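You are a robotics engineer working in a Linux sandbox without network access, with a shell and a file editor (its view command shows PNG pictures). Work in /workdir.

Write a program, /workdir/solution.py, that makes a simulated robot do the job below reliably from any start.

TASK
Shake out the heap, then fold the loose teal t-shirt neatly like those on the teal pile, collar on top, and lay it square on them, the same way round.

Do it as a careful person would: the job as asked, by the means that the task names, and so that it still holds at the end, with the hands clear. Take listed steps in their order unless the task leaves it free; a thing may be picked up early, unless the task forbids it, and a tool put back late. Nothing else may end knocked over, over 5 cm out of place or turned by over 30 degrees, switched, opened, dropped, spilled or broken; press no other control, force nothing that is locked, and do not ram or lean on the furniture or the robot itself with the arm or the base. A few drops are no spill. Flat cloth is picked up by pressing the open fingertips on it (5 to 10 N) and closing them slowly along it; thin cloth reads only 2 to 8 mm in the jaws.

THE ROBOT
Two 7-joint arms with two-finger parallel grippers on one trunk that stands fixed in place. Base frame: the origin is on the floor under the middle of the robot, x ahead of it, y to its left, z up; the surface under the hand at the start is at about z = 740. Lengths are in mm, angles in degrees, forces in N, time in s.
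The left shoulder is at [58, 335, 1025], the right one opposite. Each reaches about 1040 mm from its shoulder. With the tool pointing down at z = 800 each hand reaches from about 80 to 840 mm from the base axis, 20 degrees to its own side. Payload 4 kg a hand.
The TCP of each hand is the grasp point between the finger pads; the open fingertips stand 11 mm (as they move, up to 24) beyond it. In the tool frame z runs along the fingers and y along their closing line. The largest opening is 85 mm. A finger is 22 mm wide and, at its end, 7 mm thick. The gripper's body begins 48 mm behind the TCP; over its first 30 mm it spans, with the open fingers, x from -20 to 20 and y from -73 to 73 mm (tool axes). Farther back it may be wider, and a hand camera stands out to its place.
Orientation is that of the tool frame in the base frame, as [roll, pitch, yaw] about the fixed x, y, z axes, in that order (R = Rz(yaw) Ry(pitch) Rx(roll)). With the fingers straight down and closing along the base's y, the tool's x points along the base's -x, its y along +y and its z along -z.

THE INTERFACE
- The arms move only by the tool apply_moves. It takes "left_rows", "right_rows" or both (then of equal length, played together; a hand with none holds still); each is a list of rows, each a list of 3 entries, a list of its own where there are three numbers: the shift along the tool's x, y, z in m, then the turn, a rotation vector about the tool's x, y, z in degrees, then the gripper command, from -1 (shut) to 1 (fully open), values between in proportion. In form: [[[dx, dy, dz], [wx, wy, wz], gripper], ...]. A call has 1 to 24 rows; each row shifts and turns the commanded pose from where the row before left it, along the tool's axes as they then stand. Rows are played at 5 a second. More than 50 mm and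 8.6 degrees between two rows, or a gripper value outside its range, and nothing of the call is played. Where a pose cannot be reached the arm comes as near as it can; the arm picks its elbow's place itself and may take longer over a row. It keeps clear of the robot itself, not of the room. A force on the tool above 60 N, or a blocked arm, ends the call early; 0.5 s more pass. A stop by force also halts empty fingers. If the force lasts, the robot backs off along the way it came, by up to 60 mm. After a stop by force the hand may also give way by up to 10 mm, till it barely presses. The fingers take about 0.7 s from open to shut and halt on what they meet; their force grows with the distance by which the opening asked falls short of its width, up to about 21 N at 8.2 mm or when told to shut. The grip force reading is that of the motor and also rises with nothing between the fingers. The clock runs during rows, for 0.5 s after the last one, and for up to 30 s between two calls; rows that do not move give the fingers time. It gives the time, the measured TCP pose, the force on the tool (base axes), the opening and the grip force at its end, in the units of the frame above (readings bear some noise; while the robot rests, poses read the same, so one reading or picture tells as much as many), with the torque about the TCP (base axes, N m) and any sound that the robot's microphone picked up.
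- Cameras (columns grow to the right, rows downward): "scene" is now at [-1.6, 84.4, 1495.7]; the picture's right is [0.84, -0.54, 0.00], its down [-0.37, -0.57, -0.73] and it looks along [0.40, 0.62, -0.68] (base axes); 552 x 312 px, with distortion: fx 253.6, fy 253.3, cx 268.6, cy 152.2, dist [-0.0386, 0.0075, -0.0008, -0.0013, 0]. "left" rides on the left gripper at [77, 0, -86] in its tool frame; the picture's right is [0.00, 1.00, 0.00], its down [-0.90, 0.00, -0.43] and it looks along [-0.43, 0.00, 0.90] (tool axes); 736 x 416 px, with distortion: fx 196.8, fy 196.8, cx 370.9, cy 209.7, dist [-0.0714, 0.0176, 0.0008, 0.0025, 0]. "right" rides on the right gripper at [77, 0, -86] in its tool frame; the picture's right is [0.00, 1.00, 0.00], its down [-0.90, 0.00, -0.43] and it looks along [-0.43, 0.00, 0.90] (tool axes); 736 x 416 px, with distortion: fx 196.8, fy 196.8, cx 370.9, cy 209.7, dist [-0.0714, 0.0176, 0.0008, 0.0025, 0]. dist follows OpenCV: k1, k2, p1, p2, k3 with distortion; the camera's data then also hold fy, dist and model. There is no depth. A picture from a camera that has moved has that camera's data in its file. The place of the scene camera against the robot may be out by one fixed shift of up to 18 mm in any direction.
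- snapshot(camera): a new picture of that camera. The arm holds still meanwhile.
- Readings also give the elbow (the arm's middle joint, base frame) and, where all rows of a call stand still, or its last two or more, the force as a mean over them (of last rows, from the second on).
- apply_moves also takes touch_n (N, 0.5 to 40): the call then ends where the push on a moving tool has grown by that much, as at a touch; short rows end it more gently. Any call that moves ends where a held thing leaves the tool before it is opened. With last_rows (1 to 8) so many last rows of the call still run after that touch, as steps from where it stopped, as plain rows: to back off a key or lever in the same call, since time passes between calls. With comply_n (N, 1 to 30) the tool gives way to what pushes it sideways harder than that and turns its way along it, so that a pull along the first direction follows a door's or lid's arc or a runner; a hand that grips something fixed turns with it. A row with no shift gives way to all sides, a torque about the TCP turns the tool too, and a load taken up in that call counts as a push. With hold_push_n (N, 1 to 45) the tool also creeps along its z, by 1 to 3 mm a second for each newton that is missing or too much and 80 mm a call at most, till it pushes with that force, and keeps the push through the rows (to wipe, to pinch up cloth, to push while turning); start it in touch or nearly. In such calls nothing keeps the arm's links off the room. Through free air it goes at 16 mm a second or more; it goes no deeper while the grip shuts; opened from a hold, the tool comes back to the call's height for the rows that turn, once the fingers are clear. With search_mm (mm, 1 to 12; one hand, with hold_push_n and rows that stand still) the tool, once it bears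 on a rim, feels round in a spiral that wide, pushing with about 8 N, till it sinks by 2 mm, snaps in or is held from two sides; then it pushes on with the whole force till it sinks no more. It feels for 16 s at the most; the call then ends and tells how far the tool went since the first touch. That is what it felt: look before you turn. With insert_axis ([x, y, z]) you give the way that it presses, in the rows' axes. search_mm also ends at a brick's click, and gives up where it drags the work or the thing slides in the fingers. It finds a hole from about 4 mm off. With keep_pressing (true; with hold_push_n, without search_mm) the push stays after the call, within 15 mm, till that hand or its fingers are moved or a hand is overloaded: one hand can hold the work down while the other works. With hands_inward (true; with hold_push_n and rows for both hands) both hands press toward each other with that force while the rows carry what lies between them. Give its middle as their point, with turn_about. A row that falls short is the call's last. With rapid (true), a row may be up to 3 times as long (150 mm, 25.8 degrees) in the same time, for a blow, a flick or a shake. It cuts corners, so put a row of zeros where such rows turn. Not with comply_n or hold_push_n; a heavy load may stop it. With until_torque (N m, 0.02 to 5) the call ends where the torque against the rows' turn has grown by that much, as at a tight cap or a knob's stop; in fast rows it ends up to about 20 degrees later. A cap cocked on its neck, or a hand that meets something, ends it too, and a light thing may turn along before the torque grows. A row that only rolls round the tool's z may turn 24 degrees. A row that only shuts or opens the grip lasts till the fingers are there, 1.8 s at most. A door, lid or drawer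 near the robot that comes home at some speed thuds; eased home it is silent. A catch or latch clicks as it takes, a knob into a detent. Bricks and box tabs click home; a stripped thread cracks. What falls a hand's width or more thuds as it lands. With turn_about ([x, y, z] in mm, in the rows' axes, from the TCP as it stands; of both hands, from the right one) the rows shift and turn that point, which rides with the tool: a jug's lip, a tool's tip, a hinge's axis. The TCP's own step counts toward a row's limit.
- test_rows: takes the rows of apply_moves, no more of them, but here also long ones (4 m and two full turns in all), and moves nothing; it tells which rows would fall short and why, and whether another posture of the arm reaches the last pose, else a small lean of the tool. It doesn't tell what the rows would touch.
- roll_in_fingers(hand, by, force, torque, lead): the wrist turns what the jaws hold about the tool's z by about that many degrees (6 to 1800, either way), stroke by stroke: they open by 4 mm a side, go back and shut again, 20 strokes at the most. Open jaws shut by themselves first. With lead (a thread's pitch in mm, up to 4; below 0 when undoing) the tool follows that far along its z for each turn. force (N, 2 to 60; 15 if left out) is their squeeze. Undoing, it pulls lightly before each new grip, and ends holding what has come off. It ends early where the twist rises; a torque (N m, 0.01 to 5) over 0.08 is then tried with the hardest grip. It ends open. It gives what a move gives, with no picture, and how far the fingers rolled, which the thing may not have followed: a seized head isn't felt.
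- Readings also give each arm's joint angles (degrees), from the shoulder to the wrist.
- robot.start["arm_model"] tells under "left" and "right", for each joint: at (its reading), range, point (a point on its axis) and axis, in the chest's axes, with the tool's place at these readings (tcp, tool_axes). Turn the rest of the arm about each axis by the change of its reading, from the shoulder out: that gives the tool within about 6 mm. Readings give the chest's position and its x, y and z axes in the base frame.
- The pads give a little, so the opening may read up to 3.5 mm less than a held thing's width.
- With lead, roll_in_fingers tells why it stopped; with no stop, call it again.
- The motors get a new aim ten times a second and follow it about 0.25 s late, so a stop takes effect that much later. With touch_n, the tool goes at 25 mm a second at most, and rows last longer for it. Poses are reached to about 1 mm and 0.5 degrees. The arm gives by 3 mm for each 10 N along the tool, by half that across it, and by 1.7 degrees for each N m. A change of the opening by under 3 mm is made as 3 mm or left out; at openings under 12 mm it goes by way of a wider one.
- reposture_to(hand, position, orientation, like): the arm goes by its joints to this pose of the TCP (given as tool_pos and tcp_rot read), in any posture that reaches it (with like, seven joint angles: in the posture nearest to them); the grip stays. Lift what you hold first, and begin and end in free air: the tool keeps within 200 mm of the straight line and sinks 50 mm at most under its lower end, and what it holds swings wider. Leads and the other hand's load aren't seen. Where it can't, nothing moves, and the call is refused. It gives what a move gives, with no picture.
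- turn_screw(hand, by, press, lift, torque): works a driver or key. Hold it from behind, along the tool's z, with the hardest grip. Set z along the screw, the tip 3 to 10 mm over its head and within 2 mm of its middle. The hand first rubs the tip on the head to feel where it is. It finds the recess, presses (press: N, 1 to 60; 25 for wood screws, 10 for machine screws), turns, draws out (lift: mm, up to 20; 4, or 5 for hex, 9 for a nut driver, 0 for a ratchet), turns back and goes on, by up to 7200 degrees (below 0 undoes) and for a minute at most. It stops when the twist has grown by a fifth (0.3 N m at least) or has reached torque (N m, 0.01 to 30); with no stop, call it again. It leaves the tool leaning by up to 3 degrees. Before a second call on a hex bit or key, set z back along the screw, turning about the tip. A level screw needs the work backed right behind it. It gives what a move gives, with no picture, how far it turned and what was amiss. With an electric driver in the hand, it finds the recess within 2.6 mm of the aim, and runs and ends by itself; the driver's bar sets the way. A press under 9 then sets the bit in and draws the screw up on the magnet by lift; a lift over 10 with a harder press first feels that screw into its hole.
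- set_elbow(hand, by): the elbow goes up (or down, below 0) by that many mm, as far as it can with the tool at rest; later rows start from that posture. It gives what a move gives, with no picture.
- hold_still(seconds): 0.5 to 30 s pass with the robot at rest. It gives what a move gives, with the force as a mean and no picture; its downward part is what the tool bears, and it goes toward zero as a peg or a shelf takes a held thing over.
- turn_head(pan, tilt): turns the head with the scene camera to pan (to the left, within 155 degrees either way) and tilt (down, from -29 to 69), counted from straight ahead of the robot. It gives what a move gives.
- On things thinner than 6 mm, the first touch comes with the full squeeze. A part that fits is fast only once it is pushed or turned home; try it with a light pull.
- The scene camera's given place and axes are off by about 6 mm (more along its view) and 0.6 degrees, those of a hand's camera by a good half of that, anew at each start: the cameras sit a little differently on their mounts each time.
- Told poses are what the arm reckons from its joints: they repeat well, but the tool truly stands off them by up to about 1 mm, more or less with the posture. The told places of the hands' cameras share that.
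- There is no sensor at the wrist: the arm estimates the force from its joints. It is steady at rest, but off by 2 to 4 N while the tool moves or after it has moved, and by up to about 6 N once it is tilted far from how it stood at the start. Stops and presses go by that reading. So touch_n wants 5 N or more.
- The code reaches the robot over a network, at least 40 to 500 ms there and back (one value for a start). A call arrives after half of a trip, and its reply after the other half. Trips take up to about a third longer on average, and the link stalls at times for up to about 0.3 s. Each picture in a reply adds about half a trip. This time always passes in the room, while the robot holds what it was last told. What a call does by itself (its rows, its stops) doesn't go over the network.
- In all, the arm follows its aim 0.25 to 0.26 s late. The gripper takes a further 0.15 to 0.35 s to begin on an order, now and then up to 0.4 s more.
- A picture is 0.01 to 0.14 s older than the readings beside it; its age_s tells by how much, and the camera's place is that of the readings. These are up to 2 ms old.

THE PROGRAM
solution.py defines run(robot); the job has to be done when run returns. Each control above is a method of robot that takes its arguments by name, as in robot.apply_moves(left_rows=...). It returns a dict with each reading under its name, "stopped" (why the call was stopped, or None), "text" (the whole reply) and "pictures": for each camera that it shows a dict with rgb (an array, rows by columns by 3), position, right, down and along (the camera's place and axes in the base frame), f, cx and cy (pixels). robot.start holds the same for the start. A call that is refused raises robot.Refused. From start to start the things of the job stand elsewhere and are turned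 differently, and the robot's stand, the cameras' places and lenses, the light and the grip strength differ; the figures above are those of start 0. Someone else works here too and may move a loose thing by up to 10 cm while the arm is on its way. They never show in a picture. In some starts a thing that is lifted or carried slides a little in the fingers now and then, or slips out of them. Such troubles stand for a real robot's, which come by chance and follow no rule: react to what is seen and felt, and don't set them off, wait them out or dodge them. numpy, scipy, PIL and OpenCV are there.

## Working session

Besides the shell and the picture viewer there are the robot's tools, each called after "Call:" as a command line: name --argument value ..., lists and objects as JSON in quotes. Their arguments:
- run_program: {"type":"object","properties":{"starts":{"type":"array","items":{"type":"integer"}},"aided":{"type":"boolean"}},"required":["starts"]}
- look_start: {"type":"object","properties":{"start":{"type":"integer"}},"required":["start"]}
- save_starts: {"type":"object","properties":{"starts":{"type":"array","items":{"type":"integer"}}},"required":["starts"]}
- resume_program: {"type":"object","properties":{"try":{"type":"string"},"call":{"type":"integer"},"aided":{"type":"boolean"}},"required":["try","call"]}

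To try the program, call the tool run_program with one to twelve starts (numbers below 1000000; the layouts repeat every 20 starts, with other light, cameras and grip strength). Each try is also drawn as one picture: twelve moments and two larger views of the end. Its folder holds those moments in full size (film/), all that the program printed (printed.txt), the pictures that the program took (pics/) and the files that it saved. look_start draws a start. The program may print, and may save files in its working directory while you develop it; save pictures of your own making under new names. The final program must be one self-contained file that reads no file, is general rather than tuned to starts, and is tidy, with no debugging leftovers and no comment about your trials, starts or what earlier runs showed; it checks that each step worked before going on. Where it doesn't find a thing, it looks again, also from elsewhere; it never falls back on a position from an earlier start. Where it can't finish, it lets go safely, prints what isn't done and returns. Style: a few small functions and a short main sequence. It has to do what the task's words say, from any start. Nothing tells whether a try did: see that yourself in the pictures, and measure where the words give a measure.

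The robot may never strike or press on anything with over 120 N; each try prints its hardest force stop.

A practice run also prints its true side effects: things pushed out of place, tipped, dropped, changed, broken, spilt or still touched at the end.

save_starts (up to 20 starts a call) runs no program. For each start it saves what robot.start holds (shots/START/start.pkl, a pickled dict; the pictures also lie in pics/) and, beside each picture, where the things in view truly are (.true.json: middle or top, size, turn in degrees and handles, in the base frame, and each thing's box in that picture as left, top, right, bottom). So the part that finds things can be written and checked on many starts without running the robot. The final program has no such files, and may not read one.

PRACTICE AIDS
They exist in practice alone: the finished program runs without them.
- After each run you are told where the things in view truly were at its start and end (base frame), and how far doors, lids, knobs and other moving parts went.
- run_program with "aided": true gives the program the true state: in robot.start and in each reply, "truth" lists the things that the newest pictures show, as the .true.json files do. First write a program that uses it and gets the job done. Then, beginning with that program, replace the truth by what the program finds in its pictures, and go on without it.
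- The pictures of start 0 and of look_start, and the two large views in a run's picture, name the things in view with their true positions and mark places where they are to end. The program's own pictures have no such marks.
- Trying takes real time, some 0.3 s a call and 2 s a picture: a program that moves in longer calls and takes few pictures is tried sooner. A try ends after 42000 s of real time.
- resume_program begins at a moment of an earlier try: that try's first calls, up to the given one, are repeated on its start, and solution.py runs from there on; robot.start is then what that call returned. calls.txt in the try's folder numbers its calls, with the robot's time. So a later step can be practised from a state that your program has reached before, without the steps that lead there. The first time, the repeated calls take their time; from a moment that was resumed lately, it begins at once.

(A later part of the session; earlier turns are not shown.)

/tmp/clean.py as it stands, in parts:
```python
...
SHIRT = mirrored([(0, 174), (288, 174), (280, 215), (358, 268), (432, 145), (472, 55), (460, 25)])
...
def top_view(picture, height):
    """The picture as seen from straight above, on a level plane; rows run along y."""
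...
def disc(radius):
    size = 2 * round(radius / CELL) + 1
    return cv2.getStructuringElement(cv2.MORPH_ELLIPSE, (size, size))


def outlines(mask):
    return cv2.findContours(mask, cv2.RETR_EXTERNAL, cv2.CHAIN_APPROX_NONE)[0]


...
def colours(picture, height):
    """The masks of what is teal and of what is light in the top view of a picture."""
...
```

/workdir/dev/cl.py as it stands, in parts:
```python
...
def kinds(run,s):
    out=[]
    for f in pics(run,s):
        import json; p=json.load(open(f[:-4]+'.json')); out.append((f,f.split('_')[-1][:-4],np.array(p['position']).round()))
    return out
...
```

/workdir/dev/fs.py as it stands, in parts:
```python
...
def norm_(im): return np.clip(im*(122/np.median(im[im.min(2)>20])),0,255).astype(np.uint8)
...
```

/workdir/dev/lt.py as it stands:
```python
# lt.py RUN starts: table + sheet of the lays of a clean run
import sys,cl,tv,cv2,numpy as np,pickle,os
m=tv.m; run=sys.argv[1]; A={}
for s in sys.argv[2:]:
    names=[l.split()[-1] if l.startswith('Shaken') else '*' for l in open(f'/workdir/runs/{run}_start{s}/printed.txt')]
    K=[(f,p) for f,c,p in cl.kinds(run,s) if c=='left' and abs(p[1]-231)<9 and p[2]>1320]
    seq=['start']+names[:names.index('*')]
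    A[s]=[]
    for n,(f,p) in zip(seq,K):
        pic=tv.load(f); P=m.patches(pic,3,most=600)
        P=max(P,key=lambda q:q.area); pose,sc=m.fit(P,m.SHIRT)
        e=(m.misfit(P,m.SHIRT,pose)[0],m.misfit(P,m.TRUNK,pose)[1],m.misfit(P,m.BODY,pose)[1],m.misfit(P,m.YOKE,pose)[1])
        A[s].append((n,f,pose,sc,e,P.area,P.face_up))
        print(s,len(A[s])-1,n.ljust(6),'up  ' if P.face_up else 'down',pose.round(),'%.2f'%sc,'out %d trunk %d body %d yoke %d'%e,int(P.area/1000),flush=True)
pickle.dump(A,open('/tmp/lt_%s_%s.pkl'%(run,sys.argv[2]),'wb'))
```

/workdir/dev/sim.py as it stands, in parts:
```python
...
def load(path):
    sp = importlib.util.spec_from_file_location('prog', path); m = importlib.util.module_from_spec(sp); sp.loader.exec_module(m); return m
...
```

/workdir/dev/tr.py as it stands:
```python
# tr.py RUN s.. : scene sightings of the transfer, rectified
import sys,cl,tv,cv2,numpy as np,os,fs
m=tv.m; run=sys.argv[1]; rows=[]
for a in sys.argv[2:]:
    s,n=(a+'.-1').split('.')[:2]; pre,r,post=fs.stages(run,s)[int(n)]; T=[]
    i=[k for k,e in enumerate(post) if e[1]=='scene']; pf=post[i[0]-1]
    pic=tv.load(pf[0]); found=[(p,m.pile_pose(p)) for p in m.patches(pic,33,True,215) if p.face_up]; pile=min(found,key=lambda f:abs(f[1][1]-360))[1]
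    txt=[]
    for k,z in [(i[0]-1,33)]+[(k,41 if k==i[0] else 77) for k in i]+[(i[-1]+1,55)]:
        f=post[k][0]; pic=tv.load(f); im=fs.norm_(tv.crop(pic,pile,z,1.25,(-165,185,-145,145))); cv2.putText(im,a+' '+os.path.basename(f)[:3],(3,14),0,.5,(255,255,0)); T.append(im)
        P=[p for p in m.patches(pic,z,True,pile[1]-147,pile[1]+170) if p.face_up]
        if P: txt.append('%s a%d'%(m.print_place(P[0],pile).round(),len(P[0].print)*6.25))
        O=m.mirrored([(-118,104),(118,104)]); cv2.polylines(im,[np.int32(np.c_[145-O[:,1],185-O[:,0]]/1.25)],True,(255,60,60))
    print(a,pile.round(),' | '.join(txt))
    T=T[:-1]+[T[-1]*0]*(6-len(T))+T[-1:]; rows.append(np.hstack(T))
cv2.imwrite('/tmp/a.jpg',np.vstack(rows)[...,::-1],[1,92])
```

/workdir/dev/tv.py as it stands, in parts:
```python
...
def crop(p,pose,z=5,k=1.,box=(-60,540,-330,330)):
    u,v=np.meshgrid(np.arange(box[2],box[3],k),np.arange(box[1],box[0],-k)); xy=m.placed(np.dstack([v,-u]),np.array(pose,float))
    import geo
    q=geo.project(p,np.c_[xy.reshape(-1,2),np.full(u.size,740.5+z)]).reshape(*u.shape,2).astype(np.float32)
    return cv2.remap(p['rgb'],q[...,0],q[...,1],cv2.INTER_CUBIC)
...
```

View /tmp/a.jpg

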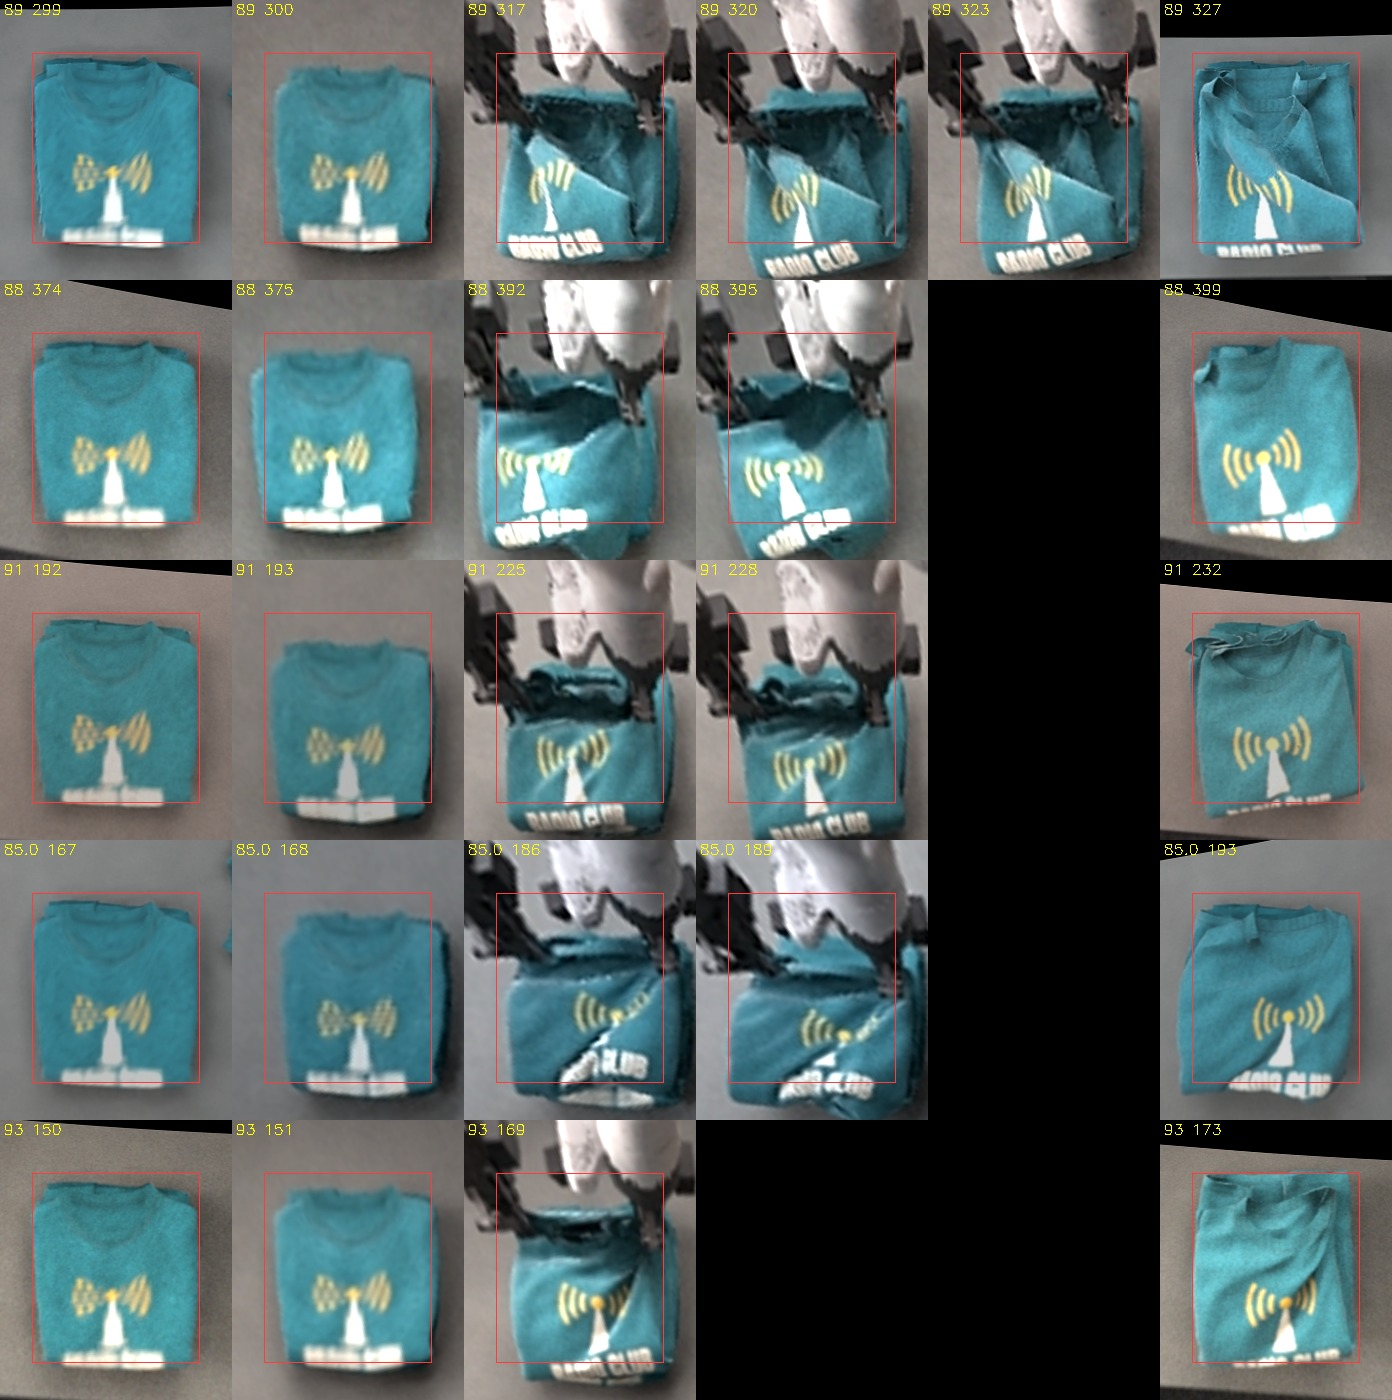

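View /tmp/b.jpg

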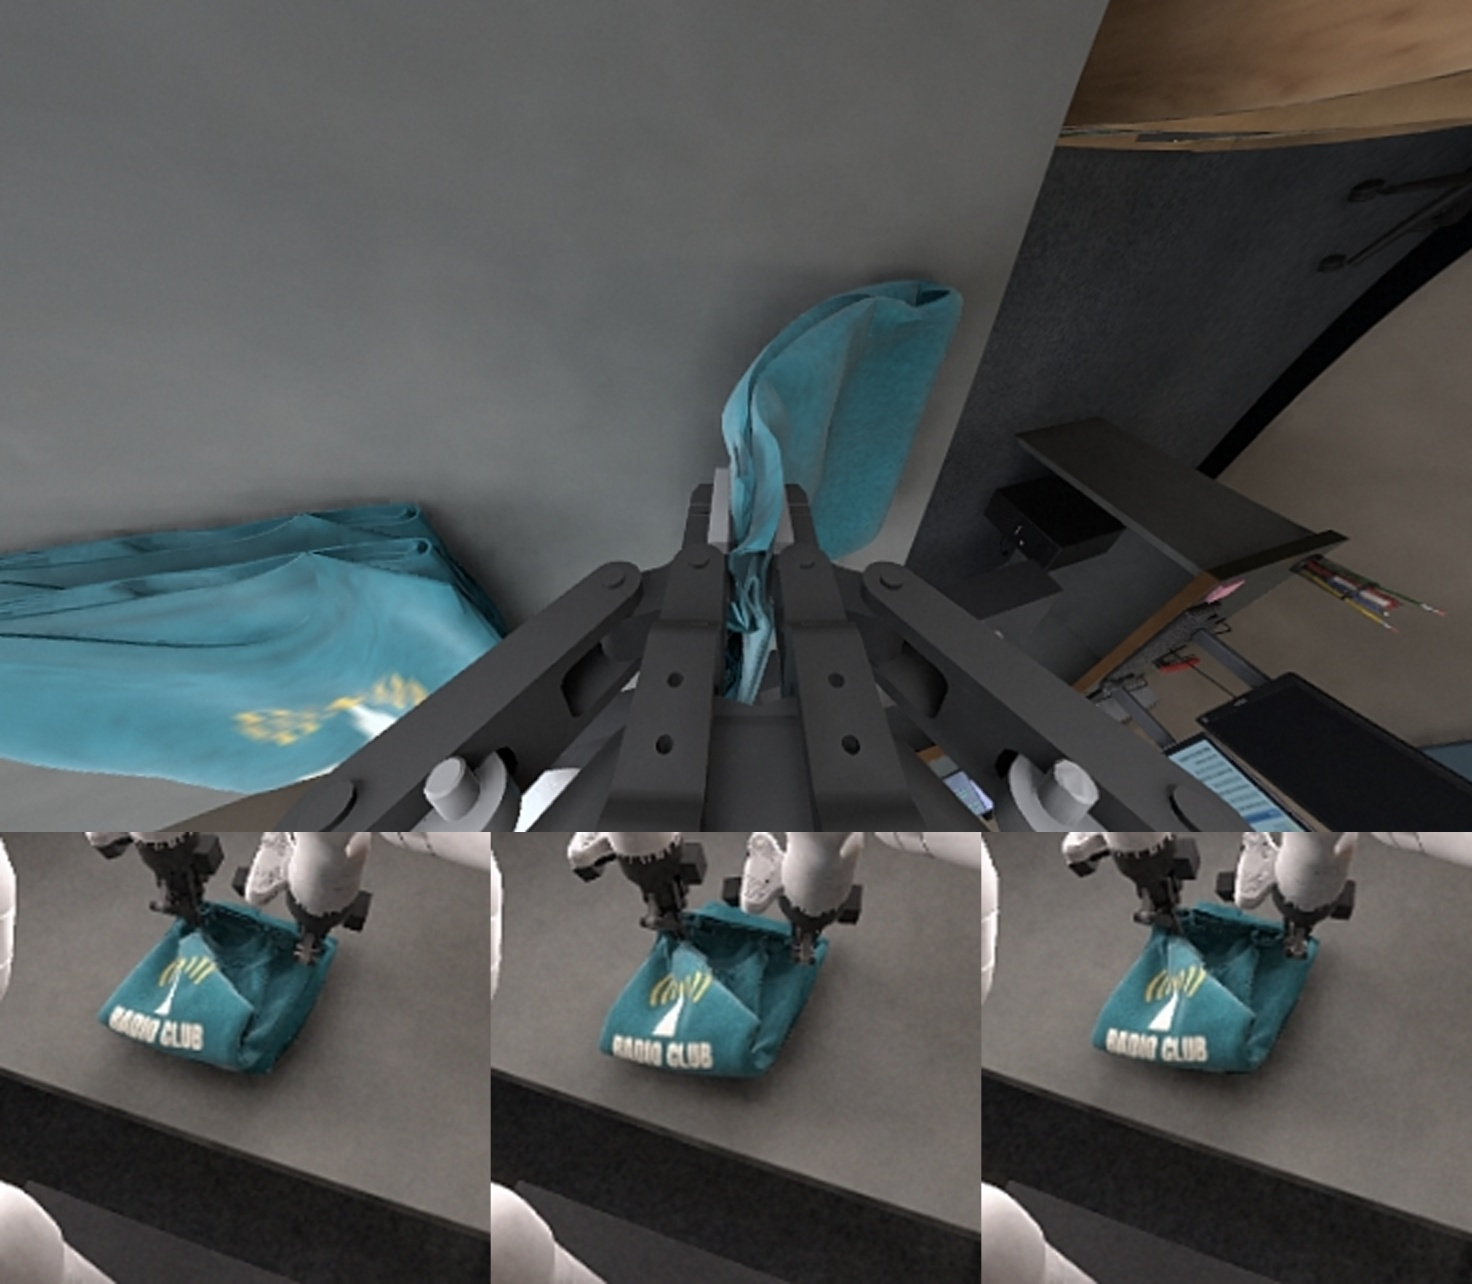

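```bash
cd /workdir/dev
cat > ls.py <<'E'
import sys,pickle,glob,tv,cv2,numpy as np,fs
m=tv.m; A={}
for f in glob.glob('/tmp/lt_%s_*.pkl'%sys.argv[1]): A.update(pickle.load(open(f,'rb')))
R=[]; K=2.1
for a in sys.argv[2:]:
    s,n=a.split('.'); name,f,pose,sc,e,area,up=A[s][int(n)]
    im=fs.norm_(tv.crop(tv.load(f),pose,5,K,(-40,510,-300,300)))
    O=np.int32(np.c_[300-m.SHIRT[:,1],510-m.SHIRT[:,0]]/K); ov=im.copy(); cv2.polylines(ov,[O],True,(255,60,60)); im=cv2.addWeighted(im,.5,ov,.5,0)
    cv2.putText(im,'%s %s o%d t%d b%d y%d'%(a,name,*e),(3,13),0,.45,(255,255,0)); R.append(im)
R+=[R[0]*0]*(-len(R)%5); cv2.imwrite('/tmp/a.jpg',np.vstack([np.hstack(R[i:i+5]) for i in range(0,len(R),5)])[...,::-1],[1,92])
E
python ls.py 018 92.6 92.9 92.11 92.13 92.15 92.17 92.19 92.21 92.28 88.6 88.8 88.11 88.13 88.16 89.6 89.9 89.11 89.13 89.15 89.18 84.6 84.8 84.10 84.12 84.16 87.8 87.10 87.12 87.14 85.6
```

```text
(no output)
```

View /tmp/a.jpg

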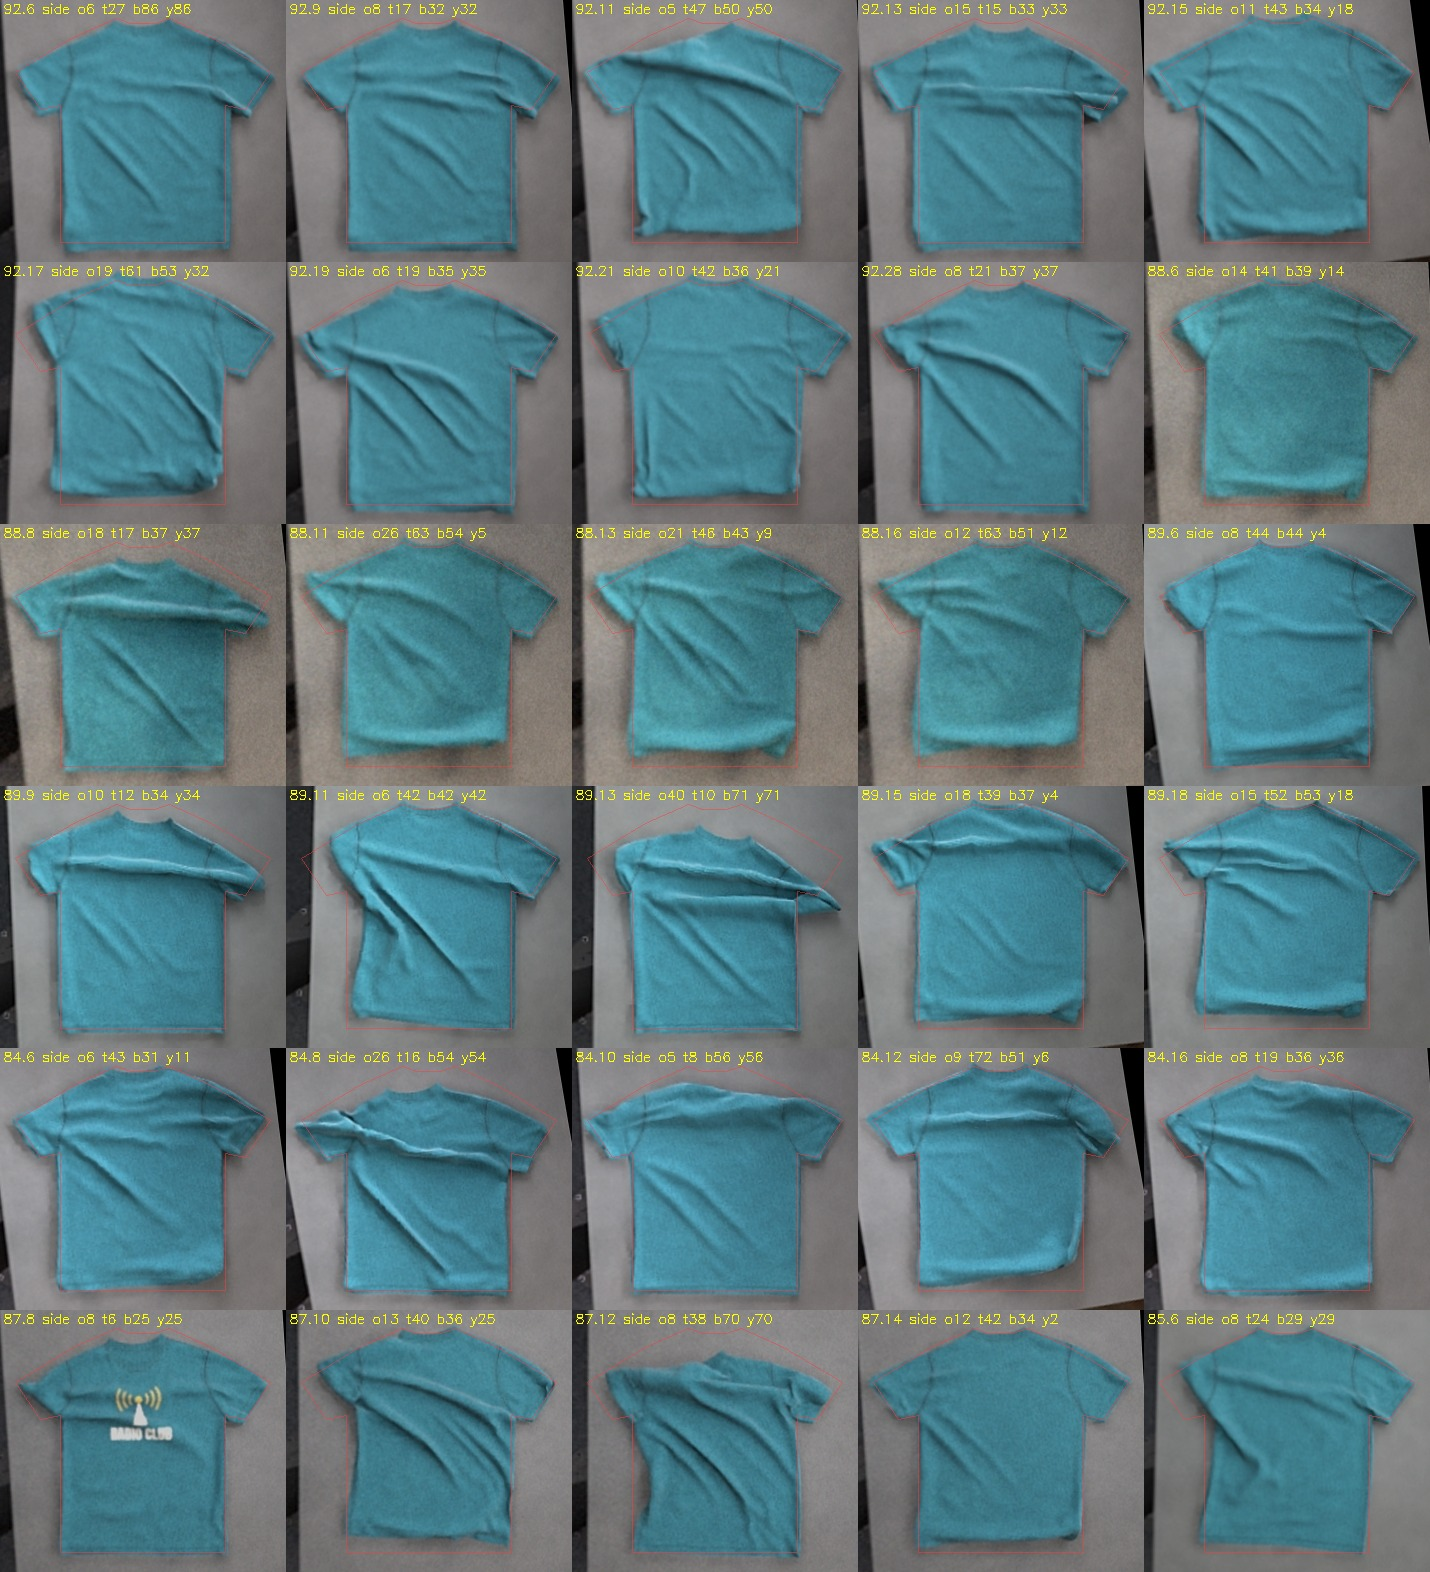

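```bash
cd /workdir/dev; cat > mk.py <<'E'
import sys,pickle,glob,tv,cv2,numpy as np,fs
m=tv.m; A={}
for f in glob.glob('/tmp/lt_%s_*.pkl'%sys.argv[1]): A.update(pickle.load(open(f,'rb')))
R=[]
for a in sys.argv[2:]:
    s,n=a.split('.'); name,f,pose,sc,e,area,up=A[s][int(n)]; pic=tv.load(f)
    view=m.top_view(pic,3).astype(np.float32); grey=np.median(view[view.min(2)>30],axis=0)
    r,g,b=cv2.split(cv2.GaussianBlur(view*(grey.mean()/grey),(0,0),.8)); c=(g+b)/2; q=(c-r-4)/np.maximum(c,1)
    teal=m.colours(pic,3)[0]; v=fs.norm_(view); ov=v.copy(); cv2.drawContours(ov,m.outlines(teal),-1,(255,0,0),1)
    cut=lambda im:im[20:285,10:265]
    print(a,'grey',grey.round(),'q in',np.percentile(q[teal>0],[5,50,95]).round(2),'q table',np.percentile(q[(teal==0)&(view.min(2)>30)],[5,50,95,99]).round(2))
    ov=cut(ov).copy(); cv2.putText(ov,a,(3,13),0,.45,(255,255,0))
    R+=[ov,cv2.applyColorMap(np.uint8(np.clip((cut(q)+.1)/.8*255,0,255)),cv2.COLORMAP_TURBO)[...,::-1]]
R+=[R[0]*0]*(-len(R)%6); cv2.imwrite('/tmp/a.jpg',np.vstack([np.hstack(R[i:i+6]) for i in range(0,len(R),6)])[...,::-1],[1,92])
E
python mk.py 018 92.6 92.9 92.13 88.6 89.6 84.6 87.14 85.6 86.13 90.5 91.11 93.7 94.6 95.7 92.19
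```

```text
92.6 grey [ 78. 110. 113.] q in [0.26 0.28 0.3 ] q table [-0.71 -0.52  0.21  0.26]
92.9 grey [ 83. 116. 119.] q in [0.27 0.28 0.31] q table [-0.68 -0.51  0.2   0.25]
92.13 grey [ 83. 115. 118.] q in [0.27 0.29 0.31] q table [-0.66 -0.5   0.19  0.25]
88.6 grey [53. 67. 66.] q in [0.29 0.34 0.39] q table [-0.64 -0.42 -0.29  0.19]
89.6 grey [66. 93. 95.] q in [0.28 0.32 0.35] q table [-0.58 -0.44 -0.16  0.24]
84.6 grey [63. 82. 85.] q in [0.29 0.34 0.37] q table [-0.53 -0.4  -0.3   0.21]
87.14 grey [136. 151. 153.] q in [0.37 0.44 0.46] q table [-0.36 -0.16 -0.11  0.14]
85.6 grey [133. 145. 148.] q in [0.38 0.46 0.48] q table [-0.31 -0.13 -0.08  0.15]
86.13 grey [63. 84. 78.] q in [0.28 0.32 0.35] q table [-0.69 -0.44 -0.21  0.23]
90.5 grey [66. 69. 71.] q in [0.35 0.43 0.45] q table [-0.37 -0.21 -0.14  0.16]
91.11 grey [158. 162. 155.] q in [0.36 0.42 0.44] q table [-0.37 -0.17 -0.13  0.15]
93.7 grey [58. 74. 71.] q in [0.29 0.33 0.36] q table [-0.59 -0.43 -0.21  0.22]
94.6 grey [67. 92. 90.] q in [0.28 0.32 0.35] q table [-0.61 -0.45 -0.18  0.24]
95.7 grey [61. 72. 75.] q in [0.34 0.4  0.44] q table [-0.5  -0.3  -0.21  0.16]
92.19 grey [ 90. 125. 128.] q in [0.27 0.29 0.32] q table [-0.65 -0.49  0.2   0.25]
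```

View /tmp/a.jpg

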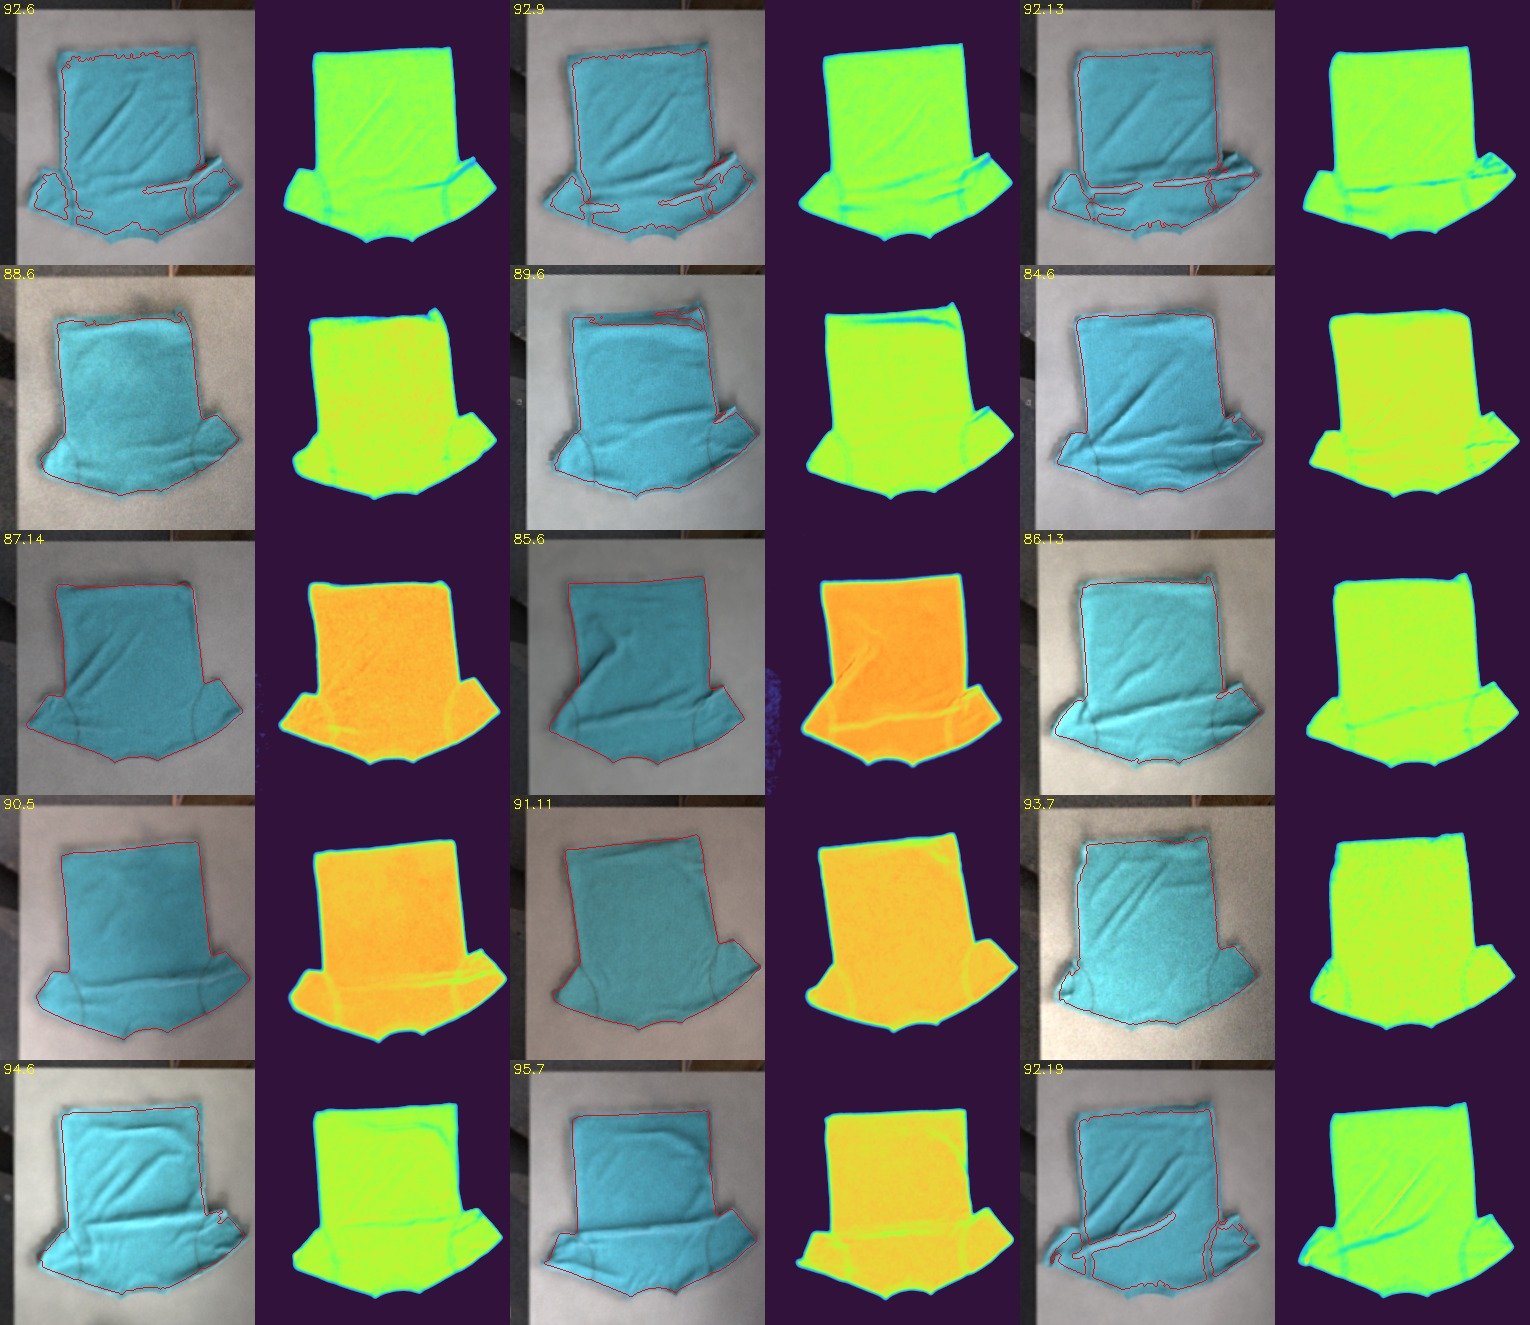

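```bash
cd /workdir/dev
cat > wb.py <<'E'
import sys,glob,tv,cv2,numpy as np,json,cl
m=tv.m
def q_of(pic,h,mode):
    view=cv2.GaussianBlur(m.top_view(pic,h).astype(np.float32),(0,0),.8)
    seen=view[view.min(2)>30]
    if mode==0: t=np.median(seen,axis=0); t=t/t.mean()
    else:
        t=np.median(seen/seen.mean(1,keepdims=True),axis=0)
    r,g,b=cv2.split(view/np.float32(t)); c=(g+b)/2; return (c-r-4)/np.maximum(c,1),view
for run,S in (('018',range(84,96)),('017',range(72,84)),('016',range(60,72))):
  for s in S:
    K=cl.kinds(run,s); pick=[[k for k in K if k[1]=='left' and abs(k[2][1]-231)<9 and k[2][2]>1320][-1:],[k for k in K if k[1]=='left' and 1100<k[2][2]<1200][:1],[k for k in K if k[1]=='right'][:1],[k for k in K if k[1]=='scene'][:1],[k for k in K if k[1]=='left' and k[2][2]<1000][:1]]
    out=[]
    for p in pick:
        if not p: out.append(' '*27); continue
        pic=tv.load(p[0][0]); q1,v=q_of(pic,5,1); q0,_=q_of(pic,5,0)
        cloth=cv2.erode(np.uint8(q1>.25),m.disc(8))>0; ring=(cv2.dilate(np.uint8(cloth),m.disc(50))>0)&(cv2.dilate(np.uint8(q1>.2),m.disc(10))==0)&(v.min(2)>30)
        out.append('%.2f/%5.2f > %.2f %.2f/%5.2f'%(np.median(q0[cloth]),np.median(q0[ring]),*np.percentile(q1[cloth],[2,50]),np.median(q1[ring])))
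    print(s,' | '.join(out),flush=True)
E
python wb.py
```

```text
84 0.40/-0.26 > 0.43 0.50/-0.05 | 0.48/-0.10 > 0.32 0.50/-0.05 | 0.43/-0.13 > 0.31 0.47/-0.04 | 0.48/-0.09 > 0.41 0.50/-0.04 | 0.23/-0.32 > 0.30 0.38/-0.06
85 0.48/-0.07 > 0.44 0.50/-0.03 | 0.45/-0.10 > 0.34 0.48/-0.03 | 0.44/-0.09 > 0.32 0.47/-0.03 | 0.47/-0.06 > 0.39 0.49/-0.03 | 0.35/-0.14 > 0.28 0.40/-0.05
86 0.36/-0.32 > 0.42 0.50/-0.04 | 0.44/-0.16 > 0.33 0.49/-0.05 | 0.45/-0.10 > 0.30 0.48/-0.04 | 0.46/-0.10 > 0.40 0.49/-0.04 | 0.35/-0.17 > 0.32 0.41/-0.07
87 0.48/-0.08 > 0.44 0.50/-0.03 | 0.47/-0.09 > 0.33 0.49/-0.03 | 0.47/-0.08 > 0.34 0.49/-0.04 | 0.47/-0.07 > 0.40 0.49/-0.02 | 0.26/-0.36 > 0.30 0.43/-0.04
88 0.42/-0.23 > 0.42 0.49/-0.06 | 0.45/-0.11 > 0.35 0.47/-0.06 | 0.47/-0.10 > 0.33 0.49/-0.05 | 0.47/-0.09 > 0.37 0.49/-0.06 | 0.32/-0.22 > 0.32 0.40/-0.07
89 0.41/-0.24 > 0.42 0.50/-0.05 | 0.47/-0.11 > 0.33 0.50/-0.05 | 0.48/-0.06 > 0.32 0.49/-0.04 | 0.47/-0.09 > 0.39 0.50/-0.03 | 0.32/-0.20 > 0.30 0.40/-0.07
90 0.47/-0.11 > 0.43 0.49/-0.06 | 0.47/-0.10 > 0.32 0.49/-0.07 | 0.44/-0.09 > 0.33 0.46/-0.06 | 0.48/-0.08 > 0.40 0.49/-0.05 | 0.34/-0.18 > 0.30 0.39/-0.09
91 0.47/-0.07 > 0.42 0.49/-0.03 | 0.46/-0.09 > 0.32 0.49/-0.03 | 0.45/-0.06 > 0.31 0.46/-0.03 | 0.46/-0.08 > 0.40 0.49/-0.02 | 0.22/-0.31 > 0.30 0.38/-0.05
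92 0.38/-0.27 > 0.42 0.50/-0.03 | 0.47/-0.10 > 0.31 0.49/-0.04 | 0.47/-0.05 > 0.33 0.48/-0.03 | 0.45/-0.12 > 0.39 0.50/-0.03 | 0.31/-0.20 > 0.30 0.39/-0.06
93 0.41/-0.23 > 0.42 0.50/-0.05 | 0.44/-0.16 > 0.34 0.49/-0.05 | 0.44/-0.10 > 0.29 0.47/-0.04 | 0.45/-0.15 > 0.40 0.49/-0.05 | 0.30/-0.24 > 0.31 0.39/-0.09
94 0.37/-0.32 > 0.43 0.50/-0.04 | 0.42/-0.19 > 0.33 0.49/-0.05 | 0.41/-0.20 > 0.31 0.49/-0.03 | 0.48/-0.07 > 0.41 0.49/-0.04 | 0.33/-0.19 > 0.29 0.41/-0.06
95 0.46/-0.15 > 0.45 0.50/-0.05 | 0.45/-0.13 > 0.35 0.48/-0.05 | 0.46/-0.11 > 0.34 0.49/-0.05 | 0.47/-0.08 > 0.39 0.49/-0.04 | 0.31/-0.25 > 0.30 0.40/-0.10
72 0.41/-0.25 > 0.43 0.50/-0.04 | 0.48/-0.11 > 0.32 0.51/-0.05 | 0.47/-0.08 > 0.33 0.49/-0.03 | 0.46/-0.13 > 0.40 0.50/-0.03 | 0.29/-0.20 > 0.27 0.36/-0.08
73 0.38/-0.29 > 0.44 0.50/-0.04 | 0.46/-0.12 > 0.33 0.49/-0.05 | 0.46/-0.08 > 0.36 0.49/-0.03 | 0.47/-0.09 > 0.40 0.50/-0.03 | 0.28/-0.21 > 0.27 0.38/-0.06
74 0.39/-0.27 > 0.42 0.50/-0.05 | 0.42/-0.18 > 0.34 0.48/-0.05 | 0.46/-0.09 > 0.34 0.48/-0.04 | 0.47/-0.09 > 0.39 0.49/-0.04 | 0.23/-0.32 > 0.27 0.37/-0.08
75 0.46/-0.17 > 0.42 0.50/-0.08 | 0.43/-0.17 > 0.35 0.48/-0.07 | 0.45/-0.12 > 0.36 0.49/-0.03 | 0.47/-0.12 > 0.38 0.49/-0.07 | 0.33/-0.14 > 0.28 0.35/-0.10
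76 0.41/-0.24 > 0.44 0.50/-0.04 |                             |                             |                             |                            
77 0.43/-0.20 > 0.41 0.50/-0.04 | 0.44/-0.14 > 0.35 0.49/-0.05 | 0.45/-0.11 > 0.30 0.48/-0.04 | 0.46/-0.13 > 0.40 0.50/-0.04 | 0.28/-0.20 > 0.27 0.35/-0.08
78 0.46/-0.15 > 0.41 0.50/-0.06 | 0.49/-0.09 > 0.34 0.51/-0.05 | 0.46/-0.09 > 0.33 0.49/-0.04 | 0.48/-0.09 > 0.40 0.51/-0.04 | 0.31/-0.19 > 0.28 0.38/-0.08
79 0.44/-0.15 > 0.44 0.50/-0.03 | 0.45/-0.10 > 0.33 0.49/-0.03 | 0.46/-0.07 > 0.35 0.48/-0.03 | 0.44/-0.12 > 0.38 0.49/-0.02 | 0.35/-0.08 > 0.27 0.36/-0.06
80 0.40/-0.27 > 0.42 0.50/-0.05 |                             |                             |                             |                            
81 0.45/-0.13 > 0.45 0.50/-0.03 |                             |                             |                             |                            
82 0.47/-0.09 > 0.42 0.49/-0.03 | 0.47/-0.08 > 0.32 0.49/-0.03 | 0.45/-0.06 > 0.32 0.46/-0.02 | 0.47/-0.07 > 0.38 0.49/-0.02 | 0.29/-0.16 > 0.28 0.35/-0.06
83 0.46/-0.10 > 0.42 0.49/-0.03 | 0.46/-0.11 > 0.31 0.50/-0.04 | 0.45/-0.07 > 0.30 0.47/-0.03 | 0.46/-0.09 > 0.40 0.49/-0.03 | 0.34/-0.12 > 0.28 0.37/-0.07
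60 0.46/-0.12 > 0.42 0.50/-0.04 | 0.47/-0.10 > 0.32 0.50/-0.05 | 0.47/-0.04 > 0.30 0.48/-0.03 | 0.46/-0.10 > 0.38 0.49/-0.03 | 0.34/-0.14 > 0.28 0.38/-0.07
61 0.40/-0.25 > 0.43 0.50/-0.04 |                             |                             |                             |                            
62 0.52/-0.07 > 0.45 0.52/-0.08 | 0.49/-0.09 > 0.33 0.50/-0.07 | 0.48/-0.06 > 0.33 0.49/-0.05 | 0.49/-0.08 > 0.39 0.50/-0.07 | 0.34/-0.14 > 0.28 0.37/-0.08
63 0.43/-0.19 > 0.43 0.50/-0.04 | 0.48/-0.09 > 0.32 0.50/-0.05 | 0.45/-0.10 > 0.29 0.47/-0.05 | 0.45/-0.13 > 0.39 0.49/-0.04 | 0.30/-0.20 > 0.28 0.36/-0.09
64 0.47/-0.07 > 0.41 0.49/-0.03 |                             |                             |                             |                            
65 0.38/-0.29 > 0.41 0.50/-0.04 |                             |                             |                             |                            
66 0.46/-0.12 > 0.42 0.50/-0.03 | 0.46/-0.12 > 0.32 0.50/-0.04 | 0.46/-0.07 > 0.33 0.48/-0.03 | 0.46/-0.11 > 0.40 0.50/-0.03 | 0.34/-0.12 > 0.28 0.38/-0.07
67 0.29/-0.48 > 0.40 0.50/-0.05 |                             |                             |                             |                            
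68 0.45/-0.14 > 0.43 0.50/-0.03 | 0.47/-0.10 > 0.32 0.50/-0.04 | 0.48/-0.05 > 0.36 0.49/-0.02 | 0.45/-0.11 > 0.39 0.50/-0.03 | 0.35/-0.11 > 0.27 0.38/-0.06
69 0.47/-0.12 > 0.42 0.49/-0.06 | 0.47/-0.12 > 0.35 0.50/-0.05 | 0.47/-0.07 > 0.33 0.48/-0.05 | 0.47/-0.10 > 0.41 0.49/-0.05 | 0.24/-0.38 > 0.28 0.40/-0.09
70 0.38/-0.34 > 0.43 0.50/-0.07 |                             |                             |                             |                            
71 0.32/-0.45 > 0.45 0.50/-0.04 |                             |                             |                             |                            
```

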